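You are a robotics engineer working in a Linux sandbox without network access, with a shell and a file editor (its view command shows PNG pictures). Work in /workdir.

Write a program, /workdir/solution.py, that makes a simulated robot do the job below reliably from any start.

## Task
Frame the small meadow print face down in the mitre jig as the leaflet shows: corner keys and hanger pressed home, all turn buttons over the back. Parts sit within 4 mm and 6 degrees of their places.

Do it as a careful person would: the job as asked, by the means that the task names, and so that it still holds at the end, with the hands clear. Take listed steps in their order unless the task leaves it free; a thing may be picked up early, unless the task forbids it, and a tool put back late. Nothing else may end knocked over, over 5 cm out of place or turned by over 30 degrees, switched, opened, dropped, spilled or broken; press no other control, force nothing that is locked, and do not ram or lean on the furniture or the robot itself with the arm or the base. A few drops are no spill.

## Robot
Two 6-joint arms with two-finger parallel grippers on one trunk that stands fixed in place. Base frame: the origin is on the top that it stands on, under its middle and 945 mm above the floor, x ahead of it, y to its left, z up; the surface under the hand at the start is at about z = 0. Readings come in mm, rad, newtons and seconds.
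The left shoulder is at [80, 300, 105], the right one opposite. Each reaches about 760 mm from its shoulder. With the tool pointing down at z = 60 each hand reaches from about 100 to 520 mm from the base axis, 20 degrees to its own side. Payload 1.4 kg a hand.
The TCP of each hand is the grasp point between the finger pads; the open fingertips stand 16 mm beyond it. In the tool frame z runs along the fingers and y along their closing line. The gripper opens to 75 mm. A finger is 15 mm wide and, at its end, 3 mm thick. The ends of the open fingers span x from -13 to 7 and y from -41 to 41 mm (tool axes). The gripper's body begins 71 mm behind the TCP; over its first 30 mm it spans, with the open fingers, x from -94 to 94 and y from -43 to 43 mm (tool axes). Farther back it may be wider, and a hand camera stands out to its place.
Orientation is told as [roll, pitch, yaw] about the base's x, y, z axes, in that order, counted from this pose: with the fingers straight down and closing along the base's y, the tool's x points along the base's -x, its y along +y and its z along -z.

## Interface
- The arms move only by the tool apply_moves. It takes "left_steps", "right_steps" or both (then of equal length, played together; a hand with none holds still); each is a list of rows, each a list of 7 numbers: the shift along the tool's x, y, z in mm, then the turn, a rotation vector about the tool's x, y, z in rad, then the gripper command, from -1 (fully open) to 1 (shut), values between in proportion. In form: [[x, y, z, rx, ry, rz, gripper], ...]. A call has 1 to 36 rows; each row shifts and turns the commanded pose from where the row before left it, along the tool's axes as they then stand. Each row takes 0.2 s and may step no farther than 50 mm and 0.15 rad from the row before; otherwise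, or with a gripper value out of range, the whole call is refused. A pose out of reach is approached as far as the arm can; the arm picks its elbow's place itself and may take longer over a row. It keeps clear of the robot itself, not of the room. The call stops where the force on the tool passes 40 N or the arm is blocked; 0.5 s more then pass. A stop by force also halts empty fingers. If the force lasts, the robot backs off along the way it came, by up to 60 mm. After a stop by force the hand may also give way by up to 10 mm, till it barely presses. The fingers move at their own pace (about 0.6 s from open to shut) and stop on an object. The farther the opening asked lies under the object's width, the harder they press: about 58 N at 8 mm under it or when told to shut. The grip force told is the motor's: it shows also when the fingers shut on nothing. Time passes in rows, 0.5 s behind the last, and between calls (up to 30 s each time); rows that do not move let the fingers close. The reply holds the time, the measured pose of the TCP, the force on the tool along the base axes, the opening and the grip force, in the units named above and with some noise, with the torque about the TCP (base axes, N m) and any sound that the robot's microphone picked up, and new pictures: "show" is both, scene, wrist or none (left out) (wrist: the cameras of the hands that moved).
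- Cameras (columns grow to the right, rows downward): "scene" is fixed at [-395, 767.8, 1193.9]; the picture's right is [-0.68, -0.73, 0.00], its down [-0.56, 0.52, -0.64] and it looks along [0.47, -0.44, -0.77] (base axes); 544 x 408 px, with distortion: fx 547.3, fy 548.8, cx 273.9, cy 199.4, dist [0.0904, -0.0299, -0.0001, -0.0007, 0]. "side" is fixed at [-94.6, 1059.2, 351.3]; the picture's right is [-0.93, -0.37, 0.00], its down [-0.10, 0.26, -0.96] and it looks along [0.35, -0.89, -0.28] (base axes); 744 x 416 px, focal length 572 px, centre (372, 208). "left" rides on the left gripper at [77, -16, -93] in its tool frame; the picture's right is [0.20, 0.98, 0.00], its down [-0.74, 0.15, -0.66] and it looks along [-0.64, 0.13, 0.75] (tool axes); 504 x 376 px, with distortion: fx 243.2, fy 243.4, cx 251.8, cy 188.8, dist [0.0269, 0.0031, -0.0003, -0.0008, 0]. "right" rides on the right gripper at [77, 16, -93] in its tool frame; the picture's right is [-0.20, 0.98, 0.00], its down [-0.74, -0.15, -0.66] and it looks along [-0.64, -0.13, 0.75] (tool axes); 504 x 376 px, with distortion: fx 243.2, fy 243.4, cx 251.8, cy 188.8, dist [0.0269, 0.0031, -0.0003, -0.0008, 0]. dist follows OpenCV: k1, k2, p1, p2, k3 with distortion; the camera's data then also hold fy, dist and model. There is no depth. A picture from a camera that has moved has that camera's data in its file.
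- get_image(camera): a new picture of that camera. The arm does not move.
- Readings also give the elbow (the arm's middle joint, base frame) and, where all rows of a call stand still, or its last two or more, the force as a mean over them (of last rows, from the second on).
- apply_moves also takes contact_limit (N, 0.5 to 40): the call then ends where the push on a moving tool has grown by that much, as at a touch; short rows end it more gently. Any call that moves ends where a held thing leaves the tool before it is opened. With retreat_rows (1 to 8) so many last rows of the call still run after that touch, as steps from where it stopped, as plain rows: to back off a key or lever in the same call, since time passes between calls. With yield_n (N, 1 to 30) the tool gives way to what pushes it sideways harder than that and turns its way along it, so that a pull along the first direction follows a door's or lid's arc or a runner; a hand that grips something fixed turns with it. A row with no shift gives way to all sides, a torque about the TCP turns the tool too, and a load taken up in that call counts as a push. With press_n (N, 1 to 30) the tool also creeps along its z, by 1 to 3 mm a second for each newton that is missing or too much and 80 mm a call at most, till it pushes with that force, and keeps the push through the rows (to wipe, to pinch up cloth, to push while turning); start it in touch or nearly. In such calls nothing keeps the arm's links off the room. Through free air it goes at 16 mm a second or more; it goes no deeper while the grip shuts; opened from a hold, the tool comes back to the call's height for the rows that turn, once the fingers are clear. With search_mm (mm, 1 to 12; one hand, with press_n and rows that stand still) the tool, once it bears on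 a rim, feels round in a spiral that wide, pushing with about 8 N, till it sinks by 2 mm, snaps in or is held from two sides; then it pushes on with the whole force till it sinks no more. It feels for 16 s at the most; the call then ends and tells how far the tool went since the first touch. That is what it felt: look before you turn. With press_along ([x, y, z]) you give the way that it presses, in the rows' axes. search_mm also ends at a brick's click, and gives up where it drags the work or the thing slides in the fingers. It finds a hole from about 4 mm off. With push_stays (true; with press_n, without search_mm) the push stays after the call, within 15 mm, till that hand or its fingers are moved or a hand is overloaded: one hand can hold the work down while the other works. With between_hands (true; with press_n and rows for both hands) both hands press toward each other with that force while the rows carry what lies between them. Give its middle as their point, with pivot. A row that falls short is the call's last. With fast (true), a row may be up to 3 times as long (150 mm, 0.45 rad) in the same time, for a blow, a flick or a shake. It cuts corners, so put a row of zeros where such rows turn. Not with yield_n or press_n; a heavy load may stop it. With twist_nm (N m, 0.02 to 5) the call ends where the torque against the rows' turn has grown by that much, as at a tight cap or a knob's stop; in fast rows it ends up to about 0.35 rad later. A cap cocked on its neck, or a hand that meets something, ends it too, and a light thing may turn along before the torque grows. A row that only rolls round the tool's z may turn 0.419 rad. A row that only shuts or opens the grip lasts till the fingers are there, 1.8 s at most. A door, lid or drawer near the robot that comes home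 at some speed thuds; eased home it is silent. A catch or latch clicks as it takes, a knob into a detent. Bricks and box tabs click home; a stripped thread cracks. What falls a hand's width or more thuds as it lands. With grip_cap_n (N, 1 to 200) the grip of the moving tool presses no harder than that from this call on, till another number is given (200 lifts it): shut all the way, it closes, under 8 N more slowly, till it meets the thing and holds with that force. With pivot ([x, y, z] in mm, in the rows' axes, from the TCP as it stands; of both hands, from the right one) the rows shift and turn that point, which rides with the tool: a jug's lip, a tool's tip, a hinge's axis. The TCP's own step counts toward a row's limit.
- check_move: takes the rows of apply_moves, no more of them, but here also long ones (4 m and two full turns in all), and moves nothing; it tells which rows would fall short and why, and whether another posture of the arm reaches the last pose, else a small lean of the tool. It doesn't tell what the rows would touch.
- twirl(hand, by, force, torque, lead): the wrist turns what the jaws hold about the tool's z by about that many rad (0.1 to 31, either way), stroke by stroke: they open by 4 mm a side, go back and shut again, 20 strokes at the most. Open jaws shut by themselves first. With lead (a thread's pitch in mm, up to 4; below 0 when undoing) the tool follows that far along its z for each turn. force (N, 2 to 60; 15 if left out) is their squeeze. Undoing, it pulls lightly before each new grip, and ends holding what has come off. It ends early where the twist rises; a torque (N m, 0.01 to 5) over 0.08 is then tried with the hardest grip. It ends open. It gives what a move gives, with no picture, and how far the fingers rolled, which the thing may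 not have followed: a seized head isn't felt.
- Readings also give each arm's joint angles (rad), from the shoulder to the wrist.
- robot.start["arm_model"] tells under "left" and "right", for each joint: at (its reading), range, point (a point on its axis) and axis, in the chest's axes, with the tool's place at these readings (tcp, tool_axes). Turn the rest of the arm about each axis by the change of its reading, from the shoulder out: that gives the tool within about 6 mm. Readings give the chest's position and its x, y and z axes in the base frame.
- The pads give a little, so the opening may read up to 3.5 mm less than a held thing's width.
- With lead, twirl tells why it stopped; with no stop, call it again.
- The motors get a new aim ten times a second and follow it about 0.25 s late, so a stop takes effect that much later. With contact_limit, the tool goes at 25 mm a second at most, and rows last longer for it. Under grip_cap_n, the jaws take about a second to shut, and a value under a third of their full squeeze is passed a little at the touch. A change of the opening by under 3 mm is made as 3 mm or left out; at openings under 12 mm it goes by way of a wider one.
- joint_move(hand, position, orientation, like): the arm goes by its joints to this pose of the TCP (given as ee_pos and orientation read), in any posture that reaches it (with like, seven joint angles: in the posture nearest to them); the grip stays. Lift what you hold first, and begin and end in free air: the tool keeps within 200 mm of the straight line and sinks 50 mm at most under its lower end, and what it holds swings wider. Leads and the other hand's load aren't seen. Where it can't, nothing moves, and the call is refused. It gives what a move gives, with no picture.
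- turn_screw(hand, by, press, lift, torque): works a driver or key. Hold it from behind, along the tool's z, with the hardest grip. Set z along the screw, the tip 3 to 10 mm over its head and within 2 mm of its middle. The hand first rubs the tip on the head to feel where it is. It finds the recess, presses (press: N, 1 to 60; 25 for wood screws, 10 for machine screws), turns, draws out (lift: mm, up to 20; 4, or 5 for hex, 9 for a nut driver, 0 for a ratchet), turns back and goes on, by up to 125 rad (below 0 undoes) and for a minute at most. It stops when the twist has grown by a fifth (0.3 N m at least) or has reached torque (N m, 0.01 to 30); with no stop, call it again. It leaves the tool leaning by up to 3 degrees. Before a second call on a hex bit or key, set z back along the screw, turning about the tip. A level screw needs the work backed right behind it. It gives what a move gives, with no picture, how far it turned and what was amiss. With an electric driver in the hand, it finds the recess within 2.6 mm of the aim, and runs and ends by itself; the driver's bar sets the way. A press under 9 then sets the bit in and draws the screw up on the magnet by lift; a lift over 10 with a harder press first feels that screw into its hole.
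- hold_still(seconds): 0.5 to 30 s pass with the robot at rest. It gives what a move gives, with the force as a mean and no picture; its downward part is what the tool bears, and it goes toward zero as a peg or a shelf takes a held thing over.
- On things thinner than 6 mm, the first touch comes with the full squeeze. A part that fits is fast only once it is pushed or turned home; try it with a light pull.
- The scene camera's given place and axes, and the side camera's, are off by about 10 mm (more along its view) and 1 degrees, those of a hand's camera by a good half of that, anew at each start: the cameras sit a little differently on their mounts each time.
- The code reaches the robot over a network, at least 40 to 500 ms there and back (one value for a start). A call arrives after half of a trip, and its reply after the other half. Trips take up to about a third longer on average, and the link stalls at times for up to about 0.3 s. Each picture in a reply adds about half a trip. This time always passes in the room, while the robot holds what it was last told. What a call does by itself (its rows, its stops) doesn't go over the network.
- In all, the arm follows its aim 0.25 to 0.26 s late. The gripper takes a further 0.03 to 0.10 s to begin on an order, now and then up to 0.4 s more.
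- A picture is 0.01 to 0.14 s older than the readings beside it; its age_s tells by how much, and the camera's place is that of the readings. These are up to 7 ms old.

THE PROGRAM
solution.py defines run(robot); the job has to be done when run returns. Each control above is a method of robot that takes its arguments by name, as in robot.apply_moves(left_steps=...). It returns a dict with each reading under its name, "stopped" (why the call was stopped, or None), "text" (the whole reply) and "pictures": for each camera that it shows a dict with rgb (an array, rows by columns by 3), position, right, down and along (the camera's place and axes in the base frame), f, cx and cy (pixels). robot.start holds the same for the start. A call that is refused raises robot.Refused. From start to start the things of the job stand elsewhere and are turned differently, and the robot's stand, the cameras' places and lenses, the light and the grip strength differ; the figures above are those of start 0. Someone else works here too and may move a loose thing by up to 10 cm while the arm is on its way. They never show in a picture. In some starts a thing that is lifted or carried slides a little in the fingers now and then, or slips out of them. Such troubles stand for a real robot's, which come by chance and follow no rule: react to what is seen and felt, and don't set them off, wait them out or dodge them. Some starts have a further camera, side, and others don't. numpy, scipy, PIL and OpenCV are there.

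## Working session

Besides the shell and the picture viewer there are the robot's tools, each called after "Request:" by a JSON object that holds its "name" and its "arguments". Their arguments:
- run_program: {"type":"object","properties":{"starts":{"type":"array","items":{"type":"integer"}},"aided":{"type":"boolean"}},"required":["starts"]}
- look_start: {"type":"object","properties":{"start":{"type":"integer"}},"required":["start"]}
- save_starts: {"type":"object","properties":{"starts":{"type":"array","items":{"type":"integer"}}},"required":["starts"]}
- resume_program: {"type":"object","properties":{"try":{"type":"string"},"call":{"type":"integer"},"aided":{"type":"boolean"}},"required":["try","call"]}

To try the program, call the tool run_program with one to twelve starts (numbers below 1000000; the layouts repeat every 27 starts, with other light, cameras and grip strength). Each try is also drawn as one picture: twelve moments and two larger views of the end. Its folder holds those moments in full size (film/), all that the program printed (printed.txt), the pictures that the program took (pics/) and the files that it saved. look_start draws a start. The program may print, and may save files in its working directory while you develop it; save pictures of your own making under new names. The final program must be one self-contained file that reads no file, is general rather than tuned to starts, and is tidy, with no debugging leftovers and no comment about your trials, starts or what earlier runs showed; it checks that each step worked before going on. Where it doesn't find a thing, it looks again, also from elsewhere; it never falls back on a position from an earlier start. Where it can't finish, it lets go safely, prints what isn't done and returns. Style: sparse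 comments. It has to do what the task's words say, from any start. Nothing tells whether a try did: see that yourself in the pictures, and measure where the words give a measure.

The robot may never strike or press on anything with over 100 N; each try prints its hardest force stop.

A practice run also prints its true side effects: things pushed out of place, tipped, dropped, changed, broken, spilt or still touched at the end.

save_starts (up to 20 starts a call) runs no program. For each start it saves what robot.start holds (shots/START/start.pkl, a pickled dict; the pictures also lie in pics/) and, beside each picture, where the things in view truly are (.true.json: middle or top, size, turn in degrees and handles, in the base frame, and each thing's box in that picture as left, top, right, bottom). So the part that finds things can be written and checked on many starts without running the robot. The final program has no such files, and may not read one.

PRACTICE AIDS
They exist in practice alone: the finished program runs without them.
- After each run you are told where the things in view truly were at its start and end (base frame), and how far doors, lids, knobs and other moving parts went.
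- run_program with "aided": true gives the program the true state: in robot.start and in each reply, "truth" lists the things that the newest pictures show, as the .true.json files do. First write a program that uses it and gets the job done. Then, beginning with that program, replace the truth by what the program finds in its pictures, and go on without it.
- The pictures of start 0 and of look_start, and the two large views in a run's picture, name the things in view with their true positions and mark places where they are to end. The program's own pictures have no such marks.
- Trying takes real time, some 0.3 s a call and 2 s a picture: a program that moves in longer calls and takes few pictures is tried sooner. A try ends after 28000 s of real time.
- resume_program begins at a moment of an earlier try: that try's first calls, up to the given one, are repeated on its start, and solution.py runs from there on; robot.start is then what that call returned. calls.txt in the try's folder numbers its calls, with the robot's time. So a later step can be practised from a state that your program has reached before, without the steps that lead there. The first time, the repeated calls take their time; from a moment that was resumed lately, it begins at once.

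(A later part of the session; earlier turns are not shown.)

```bash
cd /workdir && cat src/a_geometry.py src/b_vision.py src/c_kinematics.py
```

```text
"""Frames the small meadow print face down in the mitre jig, as the leaflet shows.

Lengths are in mm, poses are 4 x 4 matrices in the base frame with z = 0 on the bench.
"""
import itertools
from collections import Counter
from contextlib import suppress

import cv2
import numpy as np
from scipy.spatial import ConvexHull
from scipy.spatial.transform import Rotation

# ---------------------------------------------------------------- geometry

norm = np.linalg.norm
rad = np.radians
DOWN = np.diag([-1., 1., -1.])
UP = np.array([0., 0., 1.])


class Failed(Exception):
    """A step did not work."""


def rot(v):
    return cv2.Rodrigues(np.array(v, float))[0]


def rotvec(R):
    return Rotation.from_matrix(R).as_rotvec()


def pose(p=(0, 0, 0), R=np.eye(3)):
    T = np.eye(4)
    T[:3, :3], T[:3, 3] = R, p
    return T


def inv(T):
    return pose(-T[:3, :3].T @ T[:3, 3], T[:3, :3].T)


def app(T, X):
    return np.asarray(X, float) @ T[:3, :3].T + T[:3, 3]


def twist(v):
    return pose(v[:3], rot(v[3:]))


def untwist(T):
    return np.r_[T[:3, 3], rotvec(T[:3, :3])]


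def shift(x=0., y=0., z=0.):
    return pose((x, y, z))


def turn(x=0., y=0., z=0.):
    """Turns by these degrees about x, then y, then z."""
    return pose(R=rot([0, 0, rad(z)]) @ rot([0, rad(y), 0]) @ rot([rad(x), 0, 0]))


def flat(x, y, z=0., yaw=0.):
    return shift(x, y, z) @ turn(z=yaw)


def yaw_of(T):
    return np.degrees(np.arctan2(T[1, 0], T[0, 0]))


def wrap(a, period=360.):
    return (a + period / 2) % period - period / 2


def downward(p, yaw=0., pitch=0., roll=0.):
    """Tool pose with the fingers down; pitch swings them away from the camera's side."""
    return pose(p) @ turn(roll, -pitch, yaw) @ pose(R=DOWN)


def blend(A, B, t):
    return pose(A[:3, 3] + t * (B[:3, 3] - A[:3, 3]), A[:3, :3] @ rot(t * rotvec(A[:3, :3].T @ B[:3, :3])))


def apart(A, B):
    """Distance and angle in degrees between two poses."""
    c = (np.trace(A[:3, :3].T @ B[:3, :3]) - 1) / 2
    return norm(A[:3, 3] - B[:3, 3]), np.degrees(np.arccos(np.clip(c, -1, 1)))


def ramp(x, a, b):
    return np.clip((x - a) / (b - a), 0, 1)


def robust_fit(fun, x, scale, prior, iters=3, weights=1.):
    """Gauss-Newton with Cauchy weights and a prior around zero; gives x, residuals, information."""
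    for _ in range(iters):
        r = fun(x)
        J = np.stack([(fun(x + e) - r) / 1e-4 for e in np.eye(len(x)) * 1e-4], 1)
        w = weights / (1 + (r / scale) ** 2)
        H = J.T @ (J * w[:, None])
        x = x - np.linalg.solve(H + np.diag(1 / prior ** 2), J.T @ (w * r) + x / prior ** 2)
    return x, fun(x), H


# ---------------------------------------------------------------- pictures and model fitting

def grab(im, uv):
    shape = uv.shape[:-1]
    uv = uv.reshape(shape[0], -1, 2).astype(np.float32)
    out = cv2.remap(im, uv[..., 0], uv[..., 1], cv2.INTER_LINEAR, borderMode=cv2.BORDER_REPLICATE)
    return out.reshape(shape + im.shape[2:])


def covered(D, balls):
    """Which rays from the origin meet one of these balls (x, y, z, radius)."""
    C = balls[:, :3]
    return (D @ C.T / norm(D, axis=-1)[..., None] > np.sqrt(np.maximum((C * C).sum(1) - balls[:, 3] ** 2, 0))).any(-1)


class Picture:
    """A hand camera's picture, with maps of how much each pixel looks like each material."""

    def __init__(self, data, mount, opening, T=np.eye(4)):
        self.f = np.array([data['f'], data.get('fy', data['f'])])
        self.c = np.array([data['cx'], data['cy']])
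        self.k = np.array(data.get('dist', np.zeros(5)), float)
        self.T, self.mount, self.opening = T, mount, opening
        self.im = data['rgb'].astype(np.float32)
        self.size = np.array(self.im.shape[1::-1])
        own = self.hand_mask()
        grey = np.median(self.im[cv2.erode(own, np.ones((15, 15))) > 0], 0) + 4
        self.hidden = cv2.dilate(own, np.ones((7, 7))).astype(np.float32)
        smooth = (cv2.GaussianBlur(self.im, (0, 0), .7) + 4) * grey.mean() / grey * [.985, .985, 1.03]
        r, g, b = np.log(smooth).transpose(2, 0, 1).astype(np.float32)
        self.red, self.warm, self.light = r - g, g - b, g - np.log(grey.mean())
        yellow = np.maximum(ramp(g - b, .42, .62) * ramp(r - g, .62, .52), ramp(g - b - 1.5 * abs(r - g), .1, .2)) * ramp(r - g, -.15, -.05)
        self.maps = {
            'blue': ramp(b - r, .2, .36),
            'yellow': yellow,
            'wood': ramp(r - g - .7 * np.clip(g - b, -.06, .1), .075, .155) * (1 - yellow),
            'finger': ramp(self.light, .62, .42) * ramp(np.hypot(r - g, g - b + .04), .2, .12),
        }
        self.maps['solid'] = self.maps['wood'] + yellow
        self.maps['metal'] = 1 - self.maps['solid']
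        self.maps['slot'], self.maps['paper'] = -self.light, 2 * self.light
        glare = ramp(cv2.GaussianBlur(self.im, (0, 0), .7).max(2), 205, 225) * ramp(g - b, -.02, .02)
        pale = np.maximum(glare, .45 * ramp(g - b, .12, .26))
        self.maps['brass'] = np.maximum(yellow, pale * cv2.dilate(cv2.erode(yellow, np.ones((2, 2))), np.ones((25, 25))))

    def project(self, X):
        x, y = X[..., 0] / X[..., 2], X[..., 1] / X[..., 2]
        r, k = np.minimum(x * x + y * y, 3), self.k
        g = 1 + r * (k[0] + r * (k[1] + r * k[4]))
        return np.stack([x * g + 2 * k[2] * x * y + k[3] * (r + 2 * x * x),
                         y * g + k[2] * (r + 2 * y * y) + 2 * k[3] * x * y], -1) * self.f + self.c

    def ray(self, uv):
        uv = np.asarray(uv, float)
        X = np.concatenate([(uv - self.c) / self.f, np.ones(uv.shape[:-1] + (1,))], -1)
        for _ in range(4):
            X[..., :2] += (uv - self.project(X)) / self.f
        return X

    def on_level(self, uv, z):
        d = self.ray(uv) @ self.T[:3, :3].T
        return self.T[:3, 3] + d * ((z - self.T[2, 3]) / np.minimum(d[..., 2:], -1e-3))

    def pixels(self, X):
        """Pixels of points in the base frame, and which of them are in sight."""
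        C = app(inv(self.T), X)
        front = C[..., 2] > 15
        C[..., 2] = np.maximum(C[..., 2], 15)
        uv = self.project(C)
        return uv, front & (uv > 3).all(-1) & (uv < self.size - 4).all(-1) & (grab(self.hidden, uv) < .5)

    def read(self, image, X):
        uv, seen = self.pixels(X)
        return np.where(seen, grab(self.maps[image] if isinstance(image, str) else image, uv), np.nan)

    def hand_mask(self):
        mask = np.zeros(self.im.shape[:2], np.uint8)
        parts = [(P + [0, self.opening / 2, 0]) * [1, s, 1] for P in FINGER_PARTS for s in (1, -1)]
        parts.append(np.array([(x, y, z) for x, z in ((9, -58), (9, -90), (-60, -58), (-60, -100))
                               for y in (-self.opening / 2 - 27, self.opening / 2 + 27)]))
        for P in parts:
            uv = self.project(app(inv(self.mount), P))
            cv2.fillConvexPoly(mask, cv2.convexHull(uv.round().astype(np.int32)), 1)
        return mask

    def hide(self, balls):
        D = self.ray(np.stack(np.meshgrid(np.arange(2, self.size[0], 4), np.arange(2, self.size[1], 4)), -1))
        mask = covered(D, moved(inv(self.T), balls)).astype(np.float32)
        self.hidden = np.maximum(self.hidden, cv2.resize(mask, tuple(self.size)))

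    def blobs(self, material, least):
        mask = (self.maps[material] > .5) & (self.hidden < .5)
        n, labels, stats, _ = cv2.connectedComponentsWithStats(mask.astype(np.uint8))
        return [np.argwhere(labels == i)[:, ::-1].astype(float) for i in range(1, n) if stats[i, 4] >= least]


def hull(V):
    e = ConvexHull(V).equations
    return e[np.unique(e.round(4), axis=0, return_index=True)[1]]


def cast(H, origin, D, grow=0.):
    """Distance along each ray to a convex solid."""
    d = D @ H[:, :3].T
    t = -(H[:, :3] @ origin + H[:, 3] - grow) / np.where(abs(d) < 1e-9, 1e-9, d)
    near, far = np.where(d < 0, t, -np.inf).max(-1), np.where(d >= 0, t, np.inf).min(-1)
    return np.where((near < far) & (near > 0), near, np.inf)


def ring(points, z):
    return [(x, y, z) for x, y in points]


def rect(x0, x1, y0, y1, inset=0.):
    (x0, x1), (y0, y1) = sorted((x0, x1)), sorted((y0, y1))
    return [(x0 + inset, y0 + inset), (x1 - inset, y0 + inset), (x1 - inset, y1 - inset), (x0 + inset, y1 - inset)]


def circle(r, x=0., y=0., n=16):
    return [(x + r * np.cos(a), y + r * np.sin(a)) for a in np.arange(n) * 2 * np.pi / n]


def prism(points, z0, z1):
    return ring(points, z0), ring(points, z1)


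class Shape:
    """Convex solids of known materials; their outlines are what is matched in pictures."""

    def __init__(self):
        self.edges, self.kinds, self.solids = np.zeros((0, 2, 3)), np.array([], str), []

    def add(self, material, *rings, edges=True):
        rings = [np.array(r, float) for r in rings]
        self.solids.append((hull(np.vstack(rings)), material))
        if edges:
            E = [(r[i - 1], r[i]) for r in rings for i in range(len(r))]
            E += [pair for a, b in zip(rings, rings[1:]) for pair in zip(a, b)]
            self.edges = np.concatenate([self.edges, [e for e in E if norm(e[1] - e[0]) > .1]])
            self.kinds = np.concatenate([self.kinds, [material] * (len(self.edges) - len(self.kinds))])
        return self

    def join(self, other, T=np.eye(4), edges=True):
        self.solids += [(H @ inv(T), m) for H, m in other.solids]
        if edges:
            self.edges = np.concatenate([self.edges, app(T, other.edges)])
            self.kinds = np.concatenate([self.kinds, other.kinds])
        return self

    def among(self, T, others):
        """This shape at T, together with the solids of other (shape, pose) pairs that may hide it."""
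        scene = Shape().join(self)
        for shape, at in others:
            scene.join(shape, inv(T) @ at, False)
        return scene

    def seen_material(self, T, D):
        """Material met by camera rays D; T takes the shape into the camera's frame."""
        origin, D = inv(T)[:3, 3], D @ T[:3, :3]
        depth = [cast(H, origin, D) for H, _ in self.solids] + [np.full(len(D), 1e9)]
        return np.array([m for _, m in self.solids] + ['none'])[np.argmin(depth, 0)]

    def outline(self, pic, T, gap=3.):
        """Visible points where a material ends: points, pixels, outward normals, their edges' numbers."""
        ends = app(T, self.edges)
        ends[..., 2] = np.maximum(ends[..., 2], 15)
        count = np.clip(norm(pic.project(ends[:, 1]) - pic.project(ends[:, 0]), axis=1) / gap, 1, 100).astype(int)
        i = np.repeat(np.arange(len(count)), count)
        t = np.concatenate([(np.arange(n) + .5) / n for n in count])
        along = self.edges[i, 1] - self.edges[i, 0]
        X = self.edges[i, 0] + along * t[:, None]
        C = app(T, X)
        C[:, 2] = np.maximum(C[:, 2], 1)
        uv = pic.project(C)
        d = pic.project(C + along @ T[:3, :3].T * 1e-4) - uv
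        N = d[:, ::-1] * [1, -1] / (norm(d, axis=1)[:, None] + 1e-12)
        ok = (C[:, 2] > 15) & (uv > 4).all(1) & (uv < pic.size - 5).all(1) & (grab(pic.hidden, uv) < .5)
        origin = inv(T)[:3, 3]
        depth = norm(X - origin, axis=1)
        for H, _ in self.solids:
            ok[ok] = cast(H, origin, (X[ok] - origin) / depth[ok, None], -.03) > depth[ok] - .4
        X, uv, N, i = X[ok], uv[ok], N[ok], i[ok]
        a, b, far_a, far_b = [self.seen_material(T, pic.ray(uv + k * N)) == self.kinds[i] for k in (-.3, .3, -2, 2)]
        ok = (a != b) & (far_a == a) & (far_b == b)
        return X[ok], uv[ok], (N * np.where(a, 1, -1)[:, None])[ok], i[ok]


def find_edges(pic, uv, N, kinds, reach, avoid_hand=True):
    """Seeks along each normal for the step at which the material ends."""
    ks = np.arange(-reach - 3, reach + 3.01, .5)
    P = uv[:, None] + ks[None, :, None] * N[:, None]
    side = N[:, None, ::-1] * [1, -1]
    colour = (grab(pic.im, P) + grab(pic.im, P + side) + grab(pic.im, P - side)) / 3
    step = norm(colour[:, 8:-4] - colour[:, 4:-8], axis=2)
    inside = np.zeros(P.shape[:2], np.float32)
    for kind in set(kinds):
        inside[kinds == kind] = grab(pic.maps[kind], P[kinds == kind]) if kind in pic.maps else -.1 * ks
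    score = np.sqrt(step) * np.clip(inside[:, 2:-10] - inside[:, 11:-1], 0, 1) * np.exp(-.5 * (ks[6:-6] / reach) ** 2)
    if avoid_hand:
        score *= grab(pic.hidden, P[:, 6:-6]) < .5
    score[:, 1:-1] *= (step[:, 1:-1] >= step[:, 2:]) & (step[:, 1:-1] > step[:, :-2])
    k, j = score[:, 1:-1].argmax(1) + 1, np.arange(len(uv))
    a, b, c = step[j, k - 1], step[j, k], step[j, k + 1]
    offset = ks[6:-6][k] + np.clip(.25 * (a - c) / np.minimum(a - 2 * b + c, -1e-6), -.5, .5)
    return score[j, k] > 1.3, uv + offset[:, None] * N


class Fit:
    """Pose of a shape in some pictures; slack is the expected error in x, y, z (mm) and about them (degrees)."""

    def __init__(self, pics, shape, T, slack, reaches=(10, 6, 3, 2)):
        slack = np.r_[slack[:3], rad(slack[3:])]
        free = slack > 0
        x = np.zeros(free.sum())
        self.T, self.share, self.count = T, 0., 0

        def posed(x):
            v = np.zeros(6)
            v[free] = x
            return T @ twist(v)

        for reach in reaches:
            found, sought, met, weights = [], [], [], []
            for pic in pics:
                X, uv, N, i = shape.outline(pic, inv(pic.T) @ posed(x))
                if len(X):
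                    kinds = shape.kinds[i]
                    ok, at = find_edges(pic, uv, N, kinds, reach)
                    weights += list(1 / (.1 * np.bincount(i[ok])[i[ok]] + .2))  # the points of one edge err together
                    found.append((pic, inv(pic.T), X[ok], N[ok], at[ok]))
                    sought += list(kinds)
                    met += list(kinds[ok])
            if sum(len(f[2]) for f in found) < 8:
                self.share, self.count = 0., 0
                return

            def errors(x):
                P = posed(x)
                return np.concatenate([((pic.project(app(C @ P, X)) - at) * N).sum(1) for pic, C, X, N, at in found])

            x, r, self.information = robust_fit(errors, x, reach / 4, slack[free], weights=np.array(weights))
            self.T, self.count = posed(x), int((abs(r) < 1).sum())
            met = np.array(met)[abs(r) < 1]
            self.share = min([self.count / len(sought)] + [((met == k).sum() + 8) / sought.count(k) + .1 for k in set(sought)])


def best_fit(pics, shape, starts, slack, reaches=(6, 4, 3, 2), good=.85):
    """The first good fit from these starting poses, or else the best."""
    best = None
    for T in starts:
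        fit = Fit(pics, shape, T, slack, reaches)
        best = fit if best is None or fit.share > best.share + .02 and fit.count > .8 * best.count else best
        if best.share > good:
            break
    return best


# ---------------------------------------------------------------- the gripper as its camera sees it

FINGER_OUTER = np.array([(5.2, 3.67, 12.1), (5.4, 7.49, -10.4), (5.4, 8.59, -14.4), (5.7, 17.86, -37), (5.2, 24, -50.8)])
FINGER_INNER = np.array([(3.5, .56, 15.2), (-5.7, .6, 15.5), (-9.5, .59, 11.9), (-18.7, .5, .9), (-34.5, 1.56, -16.6),
                         (-50.3, 2.6, -34.7)])
FINGER_PARTS = [np.array([(5.5, 0, 16), (-6, 0, 16), (5.5, 3, 16), (-6, 3, 16), (5.5, 0, -14), (5.5, 8.6, -14),
                          (-32, 1, -14), (-32, 6, -14)]),
                np.array([(5.5, 0, -14), (5.5, 8.6, -14), (-32, 1, -14), (5.5, 1, -62), (5.5, 25, -62), (5.5, 24, -50),
                          (-72, 3, -58)])]
TIP = 16.


def nominal_mount(side):
    along = np.array([-.644, .133 * side, .753])
    right = np.array([along[1], -along[0], 0]) / norm(along[:2])
    along /= norm(along)
    return pose((77, -16 * side, -93), np.stack([right, np.cross(along, right), along], 1))


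def fit_mount(pics, side):
    """The camera's pose on the gripper, from the outlines of the empty fingers."""
    x, t = np.zeros(6), (np.arange(12)[:, None] + .5) / 12
    for reach in (45, 30, 20, 10, 5, 3, 2):
        found, T = [], inv(nominal_mount(side) @ twist(x))
        for pic, sign, (line, out) in itertools.product(pics, (1, -1), ((FINGER_OUTER, 1), (FINGER_INNER, -1))):
            line = (line + [0, pic.opening / 2, 0]) * [1, sign, 1]
            X = np.vstack([a + (b - a) * t for a, b in zip(line, line[1:])])
            uv = pic.project(app(T, X))
            d = pic.project(app(T, X + np.repeat(np.diff(line, axis=0), len(t), 0) * 1e-3)) - uv
            N = d[:, ::-1] * [1, -1] / norm(d, axis=1)[:, None]
            N *= np.sign(N[:, :1]) * sign * out
            ok, at = find_edges(pic, uv, N, np.full(len(X), 'finger'), reach, False)
            ok &= (at > 2).all(1) & (at < pic.size - 3).all(1)
            found.append((pic, X[ok], N[ok], at[ok]))

        def errors(x):
            T = inv(nominal_mount(side) @ twist(x))
            return np.concatenate([((pic.project(app(T, X)) - at) * N).sum(1) for pic, X, N, at in found])

        x, r, H = robust_fit(errors, x, reach / 4, np.r_[[6.] * 3, [.015] * 3] / max(1, reach / 5))
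    return nominal_mount(side) @ twist(x), (abs(r) < 1).sum() / (216 * len(pics))


# ---------------------------------------------------------------- kinematics

UPPER, FORE, BEND = 264., np.hypot(245, 60), np.arctan2(60, 245)
WRIST_TO_TCP = np.array([44., 0., 166.3])
LOW = np.array([-2.4, -1.45, .5, -1.5, -1.5, -2.03])
HIGH = np.array([2.4, 2., 2.95, 1.5, 1.5, 2.03])


def joints_for(side, T):
    """Joint angles of an ideal arm at a tool pose; None beyond its reach."""
    R = T[:3, :3]
    w = T[:3, 3] - R @ WRIST_TO_TCP - [60, 300 * side, 105]
    azimuth = np.arctan2(w[1], w[0])
    R = rot([0, 0, -azimuth]) @ R
    swing, pitch = np.arcsin(np.clip(R[1, 2], -1, 1)), np.arctan2(R[0, 2], -R[2, 2])
    M = (rot([0, -pitch, 0]) @ rot([swing, 0, 0]) @ DOWN).T @ R
    r, h = np.hypot(w[0], w[1]) - 20 - 74 * np.sin(pitch), w[2] + 74 * np.cos(pitch)
    c = (UPPER ** 2 + r * r + h * h - FORE ** 2) / (2 * UPPER * np.hypot(r, h))
    if abs(c) > 1:
        return None
    shoulder = np.arctan2(r, h) - np.arccos(c)
    elbow = np.arctan2(r - UPPER * np.sin(shoulder), h - UPPER * np.cos(shoulder)) + BEND - shoulder
    return np.array([azimuth, shoulder, elbow, np.pi - pitch - shoulder - elbow, swing, np.arctan2(M[1, 0], M[0, 0])])


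def chain(side, q):
    """Tool pose of an ideal arm, and a point on and the direction of each joint's axis."""
    Z = rot([0, 0, q[0]])
    foot, f = np.array([60., 300 * side, 105]), q[1] + q[2] - BEND
    shoulder = foot + Z[:, 0] * 20
    elbow = shoulder + UPPER * (Z[:, 0] * np.sin(q[1]) + UP * np.cos(q[1]))
    wrist = elbow + FORE * (Z[:, 0] * np.sin(f) + UP * np.cos(f))
    B = Z @ rot([0, q[1] + q[2] + q[3] - np.pi, 0])
    centre = wrist - 74 * B[:, 2]
    R = B @ rot([q[4], 0, 0]) @ DOWN @ rot([0, 0, q[5]])
    return (pose(centre + R @ WRIST_TO_TCP, R), np.array([foot, shoulder, elbow, wrist, centre, centre]),
            np.array([UP, Z[:, 1], Z[:, 1], Z[:, 1], B[:, 0], R[:, 2]]))


def gravity(side, q):
    T, P, A = chain(side, q)
    places = np.array([P[0], (P[1] + P[2]) / 2, (P[2] + P[3]) / 2, P[3] + .74 * (P[4] - P[3]) + 30 * A[4], P[4],
                       app(T, (-35, 0, -90))])
    weights = np.triu(np.tile([0, .0144, .0096, .0046, .0039, .0059], (6, 1)))
    lever = weights @ places - weights.sum(1)[:, None] * P
    return lever[:, 0] * A[:, 1] - lever[:, 1] * A[:, 0]


def margin(q):
    """How far a posture is from the joints' limits, and from the wrist's standing over the arm's foot."""
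    if q is None:
        return -1.
    radius = 20 + UPPER * np.sin(q[1]) + FORE * np.sin(q[1] + q[2] - BEND) + 74 * np.sin(q[1] + q[2] + q[3])
    return min((q - LOW).min(), (HIGH - q).min(), (radius - 40) / 120)


class Calibration:
    """How the true tool pose follows from the motors: offsets, sag, play, and the arm's and tool's seats."""
    MEAN = np.r_[np.zeros(6), rad([0, .035, .02, .4, .55, 0]), rad([-.14, -.04, -.02, -.03, -.05, -.05]), np.zeros(6),
                 0, 0, .7, 0, 0, 0]
    SPREAD = np.r_[[.05] * 6, rad([.01, .03, .04, .25, .25, .2]), [rad(.03)] * 6,
                   1.5, 1.5, 1.5, .01, .01, 1e-5, .4, .25, .4, .002, .003, .002]

    def __init__(self, side, x=np.zeros(30)):
        self.side, self.x = side, x
        v = self.MEAN + x * self.SPREAD
        self.offset, self.sag, self.play = v[:6], v[6:12], v[12:18]
        self.base, self.tool = pose(R=rot(v[21:24])), twist(v[24:])
        home = downward((400, 300 * side, 125))
        self.base[:3, 3] = home[:3, 3] + v[18:21] - self.pose(joints_for(side, home))[:3, 3]

    def pose(self, q, way=0., load=None):
        load = gravity(self.side, q) if load is None else load
        return self.base @ chain(self.side, q + self.offset + self.sag * load + self.play * way)[0] @ self.tool

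    def joints(self, T, way=0.):
        q = joints_for(self.side, inv(self.base) @ T @ inv(self.tool))
        if q is not None:
            q = q - self.offset - self.play * way
            return q - self.sag * gravity(self.side, q)


def fit_calibration(views, jig, x):
    """Both arms' calibrations and the jig's pose; a view is (side, joints, way, jig in the tool's frame)."""
    loads = [gravity(side, q) for side, q, *_ in views]

    def unpack(x):
        return {1: Calibration(1, x[3:33]), -1: Calibration(-1, x[33:])}, jig @ flat(x[0] * 40, x[1] * 40, 0, x[2] * 8)

    def errors(x):
        arms, J = unpack(x)
        out = []
        for (side, q, way, seen), load in zip(views, loads):
            E = inv(J) @ arms[side].pose(q, way, load) @ seen
            out += [E[:3, 3] / .3, (E - E.T)[[2, 0, 1], [1, 2, 0]] / rad(.16)]
        return np.concatenate(out)

    x = robust_fit(errors, x, 1e3, np.ones(63), 1)[0]
    x = robust_fit(errors, x, 4., np.ones(63), 2)[0]
    return x, *unpack(x)
```

```bash
cd /workdir && cat src/d_models.py src/e_arm.py
```

```text
# ---------------------------------------------------------------- the kit

JIG_LEVEL = 12.
PLATE_TOP = 5.1
DEPTH, LIP = 22., 8.
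LENGTHS = {'short': 178., 'long': 229.}
PIVOTS = {'short': (0.,), 'long': (-40., 40.)}
SIDES = {'right': ('short', flat(0, -99.5, 0, 0)), 'far': ('long', flat(74, 0, 0, 90)),
         'near': ('long', flat(-74, 0, 0, -90)), 'left': ('short', flat(0, 99.5, 0, 180))}
SHEET = 63.5, 89.
THICKNESS = {'glazing': 2., 'mount': 2., 'print': 2., 'foam': 5., 'back': 3.}
RACK_SLOTS = {'print': 72.9, 'glazing': 36.9, 'foam': -.5, 'mount': -35.5, 'back': -71.8}
CORNERS = [flat(a * 74.6, b * 100.1, 0, -45 * a * b) for a in (1, -1) for b in (1, -1)]


def jig_shape():
    """Origin on the jig's floor, x along its arrow."""
    plate = (-58.6, 58.6, -84.05, 84.05)
    shape = Shape().add('blue', *prism(rect(*plate), 0, 1.6), ring(rect(*plate, 3.3), PLATE_TOP))
    for a, b in itertools.product((1, -1), repeat=2):
        for r in (a * 89.5, a * 103.5, b * 70, b * 129), (a * 44.5, a * 89.5, b * 115, b * 129):
            shape.add('blue', *prism(rect(*r), 0, 6.8), ring(rect(*r, 3.2), 10))
    for part in [(29.1, 0), (-3.4, 29.3), (-3.4, -29.3)], rect(-29.05, -3.4, -9.85, 9.85):
        shape.add('yellow', *prism(part, PLATE_TOP, PLATE_TOP + .1))
    return shape


def mitred(kind, y0, y1):
    half = LENGTHS[kind] / 2 - 15
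    return [(y0 - half, y0), (half - y0, y0), (half - y1, y1), (y1 - half, y1)]


def moulding_shape(kind, buttons=True):
    """Origin under its middle, y towards the rebate."""
    shape = Shape().add('wood', *prism(mitred(kind, -15, 9), 0, DEPTH)).add('wood', *prism(mitred(kind, 9, 15), 0, LIP))
    for x in PIVOTS[kind] if buttons else ():
        shape.join(BUTTON, shift(x, 2, DEPTH))
    return shape


def key_shape():
    """Origin under its middle, x along it."""
    shape = Shape()
    for a in (1, -1):
        shape.add('brass', ring([(0, -1.9), (a * 8.7, -4.1), (a * 8.7, 4.1), (0, 1.9)], 0),
                  *prism([(0, -3.05), (a * 9.94, -5.44), (a * 9.94, 5.44), (0, 3.05)], 3, 16))
    return shape


def sheet_shape(name):
    """Origin in the middle of its face, x towards its top, z through it to its back."""
    w, h = SHEET
    parts = [(-w, w, -h, h)] if name != 'mount' else [(-w, w, 66, h), (-w, w, -h, -66), (41.3, w, -66, 66), (-w, -41.3, -66, 66)]
    shape = Shape()
    for part in parts:
        shape.add(name, *prism(rect(*part), 0, THICKNESS[name]))
    return shape


def in_rack(name):
    return pose((0, RACK_SLOTS[name] + THICKNESS[name] / 2, 6 + SHEET[0]), np.array([[0., -1, 0], [0, 0, -1], [1, 0, 0]]))


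JIG = jig_shape()
BUTTON = Shape().add('brass', *prism(rect(-4.5, 20, -4.9, 4.9), 0, 2)).add('brass', *prism(rect(8, 20, -1.5, 1.5), 2, 12))
MOULDINGS = {kind: moulding_shape(kind) for kind in LENGTHS}
LEAFLET = Shape().add('paper', *[[(x, -210, 5.5), (x, 210, 5.5), (x + 149, 210, 263.5), (x + 149, -210, 263.5)] for x in (0, .2)])
KEY = key_shape()
KEY_SLOT = Shape()
for end in 10.2, -10.2:
    KEY_SLOT.add('slot', *prism([(0, -3.4), (end, -5.75), (end, 5.75), (0, 3.4)], DEPTH, DEPTH + .1))
HOLDER = Shape().add('holder', *prism(rect(-60, 60, -94.5, 94.5), 0, 26))
SHEETS = {name: sheet_shape(name) for name in THICKNESS}
POST, POST_AT = Shape().add('metal', *prism(circle(3.87), 4.9, 5)), 22.
HANGER = Shape().add('brass', *prism(circle(9.05), 0, 9)).add('brass', *prism(rect(6, 27.9, -7.7, 7.7), 0, 2))
HANGER.add('hole', *prism(circle(4.2), 9, 9.05)).add('hole', *prism(circle(3.95, 19.8), 2, 2.05))


# ---------------------------------------------------------------- moving an arm

FRICTION = np.array([4.2, 15, 6, 7.5, 7.5, 7]) / 1000
SCATTER = np.array([1.2, 3, 6, 4, 2, 2]) / 1000
OPEN = 75.
FEET = np.array([(60, y + dy, 28, 48) for y in (300, -300) for dy in range(-72, 73, 24)] + [(60, y, 98, 68) for y in (300, -300)], float)


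class Slipped(Failed):
    """The held thing left the fingers."""


class Blocked(Failed):
    """No way to a pose was found."""


class Short(Failed):
    """An arm fell short of a pose."""


def box(T, x0, x1, y0, y1, z0, z1):
    """An obstacle: the pose of its middle, inverted, and its half sizes."""
    low, high = np.array([x0, y0, z0]), np.array([x1, y1, z1])
    return inv(T @ pose((low + high) / 2)), abs(high - low) / 2


def box_gaps(balls, boxes):
    """Least distance from balls (x, y, z, radius) to each box."""
    M, half = np.array([b[0] for b in boxes]), np.array([b[1] for b in boxes])
    d = abs(balls[:, :3] @ M[:, :3, :3].transpose(0, 2, 1) + M[:, None, :3, 3]) - half[:, None]
    return (norm(np.maximum(d, 0), axis=2) + np.minimum(d.max(2), 0) - balls[:, 3]).min(1)


def ball_gap(a, b):
    return (norm(a[:, None, :3] - b[None, :, :3], axis=2) - a[:, 3:] - b[:, 3]).min()


def beads(points, radius, step):
    """Balls along a polyline."""
    points = np.array(points, float)
    P = np.vstack([np.linspace(a, b, int(norm(b - a) / step) + 2) for a, b in zip(points, points[1:])])
    return np.c_[P, np.full(len(P), radius)]


def moved(T, balls):
    return np.c_[app(T, balls[:, :3]), balls[:, 3]]


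FINGER_BALLS = np.vstack([
    beads([(4, 1.5, -58), (4, 1.5, 14.5), (-5, 1.5, 14.5), (-35, 2, -14), (-62, 2, -39), (-92, 2, -53), (-92, 2, -68)], 1.5, 11),
    beads([(4, 3, 3), (4, 7, -14), (4, 23, -52), (4, 23, -66), (-92, 23, -66), (-92, 23, -53), (-62, 16, -39), (-35, 7, -14)], 1.5, 14)])
LINKS, UPPER_ARM = slice(-14, None), slice(-5, -1)


class Arm:
    def __init__(self, job, name):
        self.job, self.name, self.side = job, name, 1 if name == 'left' else -1
        self.cal, self.mount = Calibration(self.side), nominal_mount(self.side)
        self.fix, self.way, self.droop, self.q = np.eye(4), np.zeros(6), np.zeros(6), None
        self.gap, self.load, self.hold = OPEN, None, np.eye(4)
        self.update(job.robot.start)
        self.aim, self.aim_known = self.read, False
        self.body = np.array([(x, y, -82, 24) for x in (-72, -40, -8) for y in (-22, 22)] +
                             [(-44, 0, -118, 34), (80, -16 * self.side, -107, 29), (30, -8 * self.side, -120, 18)], float)
        self.parked = np.array([.85 * self.side, -.55, 1.85, 1.35, 0, 0])
        self.parked_balls = np.array([ball for ball in self.balls(self.parked) if ball[3] > 2])

    def update(self, reply):
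        self.read = pose(reply[self.name + '_ee_pos'], Rotation.from_euler('xyz', reply[self.name + '_orientation']).as_matrix() @ DOWN)
        q = joints_for(self.side, self.read)
        if self.q is not None:
            self.way = np.clip(self.way + (q - self.q) / .0024, -1, 1)
        self.q, self.opening = q, reply[self.name + '_opening']
        self.force = np.array(reply[self.name + '_contact_force'])

    @property
    def T(self):
        return self.fix @ self.cal.pose(self.q, self.way)

    @property
    def other(self):
        return self.job.right if self.side > 0 else self.job.left

    def joints(self, T, way=0.):
        return self.cal.joints(inv(self.fix) @ T, way)

    # clearance

    def hand_balls(self, gap=None):
        fingers = FINGER_BALLS + [0, (self.gap if gap is None else gap) / 2, 0, 0]
        return np.vstack([fingers, fingers * [1, -1, 1, 1], self.body])

    def balls(self, q, gap=None, loaded=True):
        T, P, A = chain(self.side, q + self.cal.offset)
        links = [[(*P[4], 36), (*(P[4] + 62 * A[4]), 44), (*((P[3] + P[4]) / 2 + 58 * A[4]), 34)],
                 np.c_[np.linspace(P[3], P[2], 6), [40, 36, 36, 40, 45, 50]], np.c_[np.linspace(P[2], P[1], 5), [45, 44, 43, 43, 45]]]
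        hand = self.hand_balls(gap)
        if loaded and self.load:
            hand = np.vstack([hand, moved(self.hold, self.load.kind.balls)])
        return moved(self.fix @ self.cal.base, np.vstack([moved(T, hand)] + links))

    def clearance(self, q, gap=None, skip=(), other=True):
        """Least distance from the arm and its load to the room, the mast and the other arm, as it is or else parked."""
        if q is None:
            return -np.inf
        B, skip = self.balls(q, gap), (*skip, self.load)
        least = min(box_gaps(B[:-1], [b for name, b in self.job.obstacles.items() if name not in skip]).min(),
                    (norm(B[:, :2], axis=1) - B[:, 3]).min() - 55, ball_gap(B[:LINKS.start], np.vstack([FEET, B[UPPER_ARM]])))
        return min(least, ball_gap(B, self.other.balls(self.other.q)) - 10 if other else ball_gap(B, self.other.parked_balls) - 35)

    def room(self, T, gap=None, skip=(), other=False):
        return self.clearance(self.joints(T), gap, skip, other)

    # rows

    def send(self, aims, gap=None):
        """Plays these commanded poses."""
        self.gap = self.gap if gap is None else gap
        grip = float(np.clip(1 - 2 * self.gap / OPEN, -1, 1))
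        path = [self.aim]
        for aim in aims:
            distance, angle = apart(path[-1], aim)
            n, last = int(max(distance / 45, angle / 8)) + 1, path[-1]
            path += [blend(last, aim, (i + 1) / n) for i in range(n)]
        rows = [[*map(float, untwist(inv(a) @ b)), grip] for a, b in zip(path, path[1:])]
        for i in range(0, len(rows), 36):
            lead = self.aim @ inv(self.read)
            reply = self.job.call('apply_moves', **{self.name + '_steps': rows[i:i + 36]})
            if reply['stopped'] or any('reach' in key for key in reply):
                self.aim, self.aim_known = self.read if reply['stopped'] or i else lead @ self.read, False
                if 'left the tool' in (reply['stopped'] or ''):
                    raise Slipped(f'something slipped out of the {self.name} hand')
                raise Short(f"the {self.name} arm was stopped: {reply['stopped'] or 'out of reach'}")
        self.aim = path[-1]

    def aim_at(self, q):
        return chain(self.side, np.clip(q, LOW - .03, HIGH + .03))[0]

    def lag(self):
        """How far each joint's command leads it, beyond what holds it against gravity."""
        return joints_for(self.side, self.aim) - self.q - self.droop

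    def follow(self, qs, learn=True):
        """Goes through these joint angles, leading each joint by its friction."""
        lead, aims, first, last = np.clip(self.lag() / FRICTION, -1, 1), [], self.q, self.q
        for q in qs:
            lead = np.clip(lead + (q - last) / .002, -1, 1)
            aims.append(self.aim_at(q + self.droop + lead * FRICTION))
            last = q
        self.send(aims + aims[-1:])
        if learn:
            self.droop = self.droop + .4 * (abs(self.q - first) > .015) * np.clip(self.lag() - lead * FRICTION, -.02, .02)

    def settle(self, T, across=.5, height=.8, angle=.8, point=(0, 0, TIP), tries=14, way=UP):
        """Brings a point of the tool to its place in small steps, by the joints that are likeliest to get it there."""
        weights = np.diag(1 / np.r_[across, across, height, [rad(angle)] * 3])
        weights[:2, 2] = -way[:2] / way[2] / across
        for _ in range(tries):
            now = self.T
            e = weights @ np.r_[app(T, point) - app(now, point), rotvec(T[:3, :3] @ now[:3, :3].T)]
            if max(norm(e[:2]), abs(e[2]), norm(e[3:])) < 1:
                return True
            ideal, P, A = chain(self.side, self.q + self.cal.offset)
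            J = weights @ np.c_[np.cross(A, app(ideal, point) - P), A].T
            options = []
            for used in list(itertools.product((False, True), repeat=6))[1:]:
                dq = np.zeros(6)
                dq[list(used)] = np.linalg.lstsq(J[:, used], e, rcond=None)[0]
                scatter = np.minimum(SCATTER, .4 * SCATTER + .4 * abs(dq)) * used
                options.append((norm(e - J @ dq) ** 2 + norm(J * scatter) ** 2, dq))
            dq = min(options, key=lambda o: o[0])[1]
            lag, sign = self.lag(), np.sign(dq)
            lag = np.where(dq == 0, lag, sign * np.clip(lag * sign, .8 * FRICTION, FRICTION + .02))
            self.send([self.aim_at(self.q + self.droop + lag + dq)] * 2)
        return False

    def dip(self, T, point, rise, depth):
        """Lowers a point of the tool through its place at T by the shoulder alone, while friction holds the other joints."""
        q, shoulder = self.joints(T), np.eye(6)[1]
        _, P, A = chain(self.side, q + self.cal.offset)
        way = np.cross(A[1], app(T, point) - P[1])
        start = self.fix @ self.cal.pose(q + shoulder * rise / way[2])
        self.move(start, 8)
        n = _S['calls']  # DEV
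        self.settle(start, .35, 1.6, 1, point, 18, way)
        e = app(self.T, point) - app(T, point); say('dip', _S['calls'] - n, e - way * e[2] / way[2], e[2]); q0 = self.q  # DEV
        angle = (app(T, point)[2] - depth - app(self.T, point)[2]) / way[2] + FRICTION[1]
        rest = self.q + self.droop + self.lag() / 2
        self.send([self.aim_at(rest + shoulder * (angle - self.lag()[1] / 2) * t) for t in (0, .4, .7, 1, 1)])
        e = app(self.T, point) - app(T, point); say('dipped', e - way * e[2] / way[2], e[2], (self.q - q0) * 1000, self.force)  # DEV

    def wiggle(self, T, radius, turns=2, start=None):
        """Circles on the way to a pose, so that friction holds neither the joints nor a part that is being set in."""
        angles = np.arange(8 * turns + 3) * np.pi / 4
        radii = radius * np.minimum(1, np.minimum(angles + .8, angles[-1] - angles) / 2.3)
        centres = [T if start is None else blend(start, T, t) for t in ramp(angles, 0, angles[-8])]
        qs = [self.joints(shift(r * np.cos(a), r * np.sin(a)) @ centre) for r, a, centre in zip(radii, angles, centres)]
        if min(map(margin, qs)) < -.03:
            return self.move(T)
        self.send([self.aim_at(q + self.droop) for q in qs])

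    def line(self, T, step=25., start=None):
        start = self.T if start is None else start
        distance, angle = apart(start, T)
        n = int(max(distance / step, angle / min(6, step / 2))) + 1
        return [self.joints(blend(start, T, (i + 1) / n)) for i in range(n)]

    def move(self, T, step=15.):
        """Straight to a pose, without looking for obstacles."""
        qs = self.line(T, step)
        if min(map(margin, qs)) < -.03:
            raise Failed(f'the {self.name} arm cannot reach')
        self.follow(qs)

    def over(self, T, height):
        """The pose so much higher and, beside the arm's foot, a little away from it."""
        out = T[:2, 3] - [60, 300 * self.side]
        return shift(*out / norm(out) * .45 * height * ramp(norm(out), 175, 135), height) @ T

    def above(self, T, height):
        """The same, leaning forward where the arm is at its end."""
        heading = rad(self.heading_to(T[:3, 3]))
        for lean in range(0, 50, 4):
            goal = pose(self.over(T, height)[:3, 3], rot(rad(lean) * np.array([np.sin(heading), -np.cos(heading), 0])) @ T[:3, :3])
            if margin(self.joints(goal)) > .01:
                return goal
        raise Failed(f'the {self.name} arm cannot rise')

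    def lift(self, height, step=15.):
        first = self.over(self.T, min(height, 25))
        if height > 25 and margin(self.joints(first)) > 0:
            return self.follow(self.line(first, step) + self.line(self.above(self.T, height), step, first))
        return self.move(self.above(self.T, height), step)

    def fingers(self, gap):
        self.send([self.aim] * 3, gap)

    def push(self, force):
        """Bears down till something snaps home or the force is reached, and comes back."""
        start, depth = self.aim, 0.
        while not self.job.snapped and self.force[2] < force and depth < 85:
            depth += np.clip((force - self.force[2]) / 1.2, 3, 12)
            self.send([shift(z=-depth) @ start] * 3)
            say('push', depth, self.force, app(self.T, (0, 0, TIP)), self.job.snapped)
        self.send([shift(z=-depth * t) @ start for t in (.7, .4, .1)])

    def renew_aim(self):
        """A stop or a push leaves the commanded pose unknown; this sets it anew, in free air."""
        if not self.aim_known:
            angles = Rotation.from_matrix(self.read[:3, :3] @ DOWN).as_euler('xyz')
            aim = self.read
            with suppress(self.job.robot.Refused):
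                self.job.call('joint_move', hand=self.name, position=aim[:3, 3].tolist(), orientation=angles.tolist(),
                              like=self.job.reply[self.name + '_joint angles'])
                self.aim, self.aim_known = aim, True

    # planning

    def between(self, a, b):
        n = int(max(abs(b - a).max() / .09, apart(chain(self.side, a)[0], chain(self.side, b)[0])[0] / 28)) + 1
        return [a + (b - a) * (i + 1) / n for i in range(n)]

    def route(self, goal, skip=()):
        """Legs of joint angles that lead to the goal, clear of everything."""
        start = self.q
        ends, spare = [self.clearance(q, skip=skip) for q in (start, goal)], min(-.035, margin(start) - .02)
        if ends[1] < 0 or margin(goal) < 0:
            raise Failed(f'the {self.name} arm has no room at its goal')
        near = [chain(self.side, q)[0][:3, 3] for q in (start, goal)]

        def free(qs):
            for q in qs:
                if margin(q) < spare:
                    return False
                p = chain(self.side, q)[0][:3, 3]
                if self.clearance(q, skip=skip) < min([18] + [e - 3 + .15 * norm(p - at) for e, at in zip(ends, near)]):
                    return False
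            return True

        def shortened(path):
            path, corners = [q for a, b in zip(path, path[1:]) for q in [a, *self.between(a, b)[1:-1:2]]] + path[-1:], [0]
            while corners[-1] < len(path) - 1:
                i = corners[-1]
                corners.append(next(j for j in range(len(path) - 1, i, -1) if j == i + 1 or free(self.between(path[i], path[j]))))
            return [path[i] for i in corners]

        line = self.line(self.fix @ self.cal.pose(goal))
        if free(line) and abs(np.diff([start] + line, axis=0)).max() < .3:
            return [line]
        if free(self.between(start, goal)):
            return [self.between(start, goal)]
        trees = [(start, None)], [(goal, None)]
        for i in range(1500):
            spread = .15 + i / 400
            target = np.clip(start + (goal - start) * self.job.random.random() +
                             self.job.random.normal(0, spread, 6) * [1, .8, .8, 1, .6, 1], LOW + .12, HIGH - .12)
            joined = []
            for tree in trees:
                node = min(tree, key=lambda n: norm(n[0] - target))
                if free(self.between(node[0], target)[::-1]):
                    tree.append((target, node))
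                    joined.append(tree[-1])
            if len(joined) == 2:
                path = []
                for node in joined[0], joined[1][1]:
                    path.reverse()
                    while node:
                        path.append(node[0])
                        node = node[1]
                path = shortened(shortened(path)[::-1])[::-1]
                return [self.between(a, b) for a, b in zip(path, path[1:])]
        raise Blocked(f'the {self.name} arm finds no way')

    def travel(self, T, skip=()):
        if apart(self.T, T)[0] > 90 and margin(self.cal.joints(T)) > 0:
            self.fix = np.eye(4)
        if self.other.in_way(self, T):
            self.other.park()
        try:
            self.go(self.joints(T), skip)
        except Blocked:
            if self.other.load is not None:
                raise
            self.other.park()
            self.go(self.joints(T), skip)

    def go(self, q, skip=()):
        for last in False, False, True:
            try:
                self.renew_aim()
                for leg in self.route(q, skip):
                    self.follow(leg)
                return
            except Short:
                if last:
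                    raise

    def in_way(self, mover, T):
        if self.load is not None or margin(mover.joints(T)) < 0:
            return False
        return ball_gap(mover.balls(mover.joints(T)), self.balls(self.q)) < 80

    def park(self):
        if abs(self.q - self.parked).max() > .1:
            self.go(self.parked)

    # looking

    def look(self):
        self.send([self.aim])
        data = self.job.call('get_image', camera=self.name)['pictures'][self.name]
        pic = Picture(data, self.mount, self.opening, self.T @ self.mount)
        pic.data, self.picture = data, pic
        pic.hide(np.vstack([self.balls(self.q)[LINKS], self.other.balls(self.other.q, loaded=False)]))
        return pic

    def viewpoint(self, target, distance, heading, tilt, roll=0., ahead=20.):
        """Tool pose whose camera has the target this far off, in the free part of its picture."""
        R = downward((0, 0, 0), heading, tilt, roll)[:3, :3]
        ray = R @ np.array([-np.sin(rad(ahead)), .06 * self.side, np.cos(rad(ahead))])
        return pose(np.asarray(target) - ray * distance - R @ self.mount[:3, 3], R)

    def heading_to(self, p):
        return np.degrees(np.arctan2(p[1] - 300 * self.side, p[0] - 60))

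    def view(self, target, distance, heading=None, tilt=0., ahead=20.):
        """Goes to the nearest possible viewpoint to the one asked for, and takes a picture."""
        self.gap = self.gap if self.load else OPEN
        heading = self.heading_to(target) if heading is None else heading
        options = itertools.product((0, 15, -15, 30, -30, 50, -50, 75, -75, 105, -105, 180), (0, -15, 10, 20, 32, 45),
                                    (0, 25, 55, 90), (0, -12, 12))
        for dh, dt, dd, da in sorted(options, key=lambda o: abs(o[0]) + 2 * abs(o[1]) + .7 * o[2] + 1.5 * abs(o[3])):
            T = self.viewpoint(target, distance + dd, heading + dh, tilt + dt, 0, ahead + da)
            if margin(self.joints(T)) > .03 and self.room(T, other=self.other.load is not None) > 14:
                self.travel(T)
                return self.job.look(self)
        raise Failed(f'the {self.name} arm cannot look there')
```

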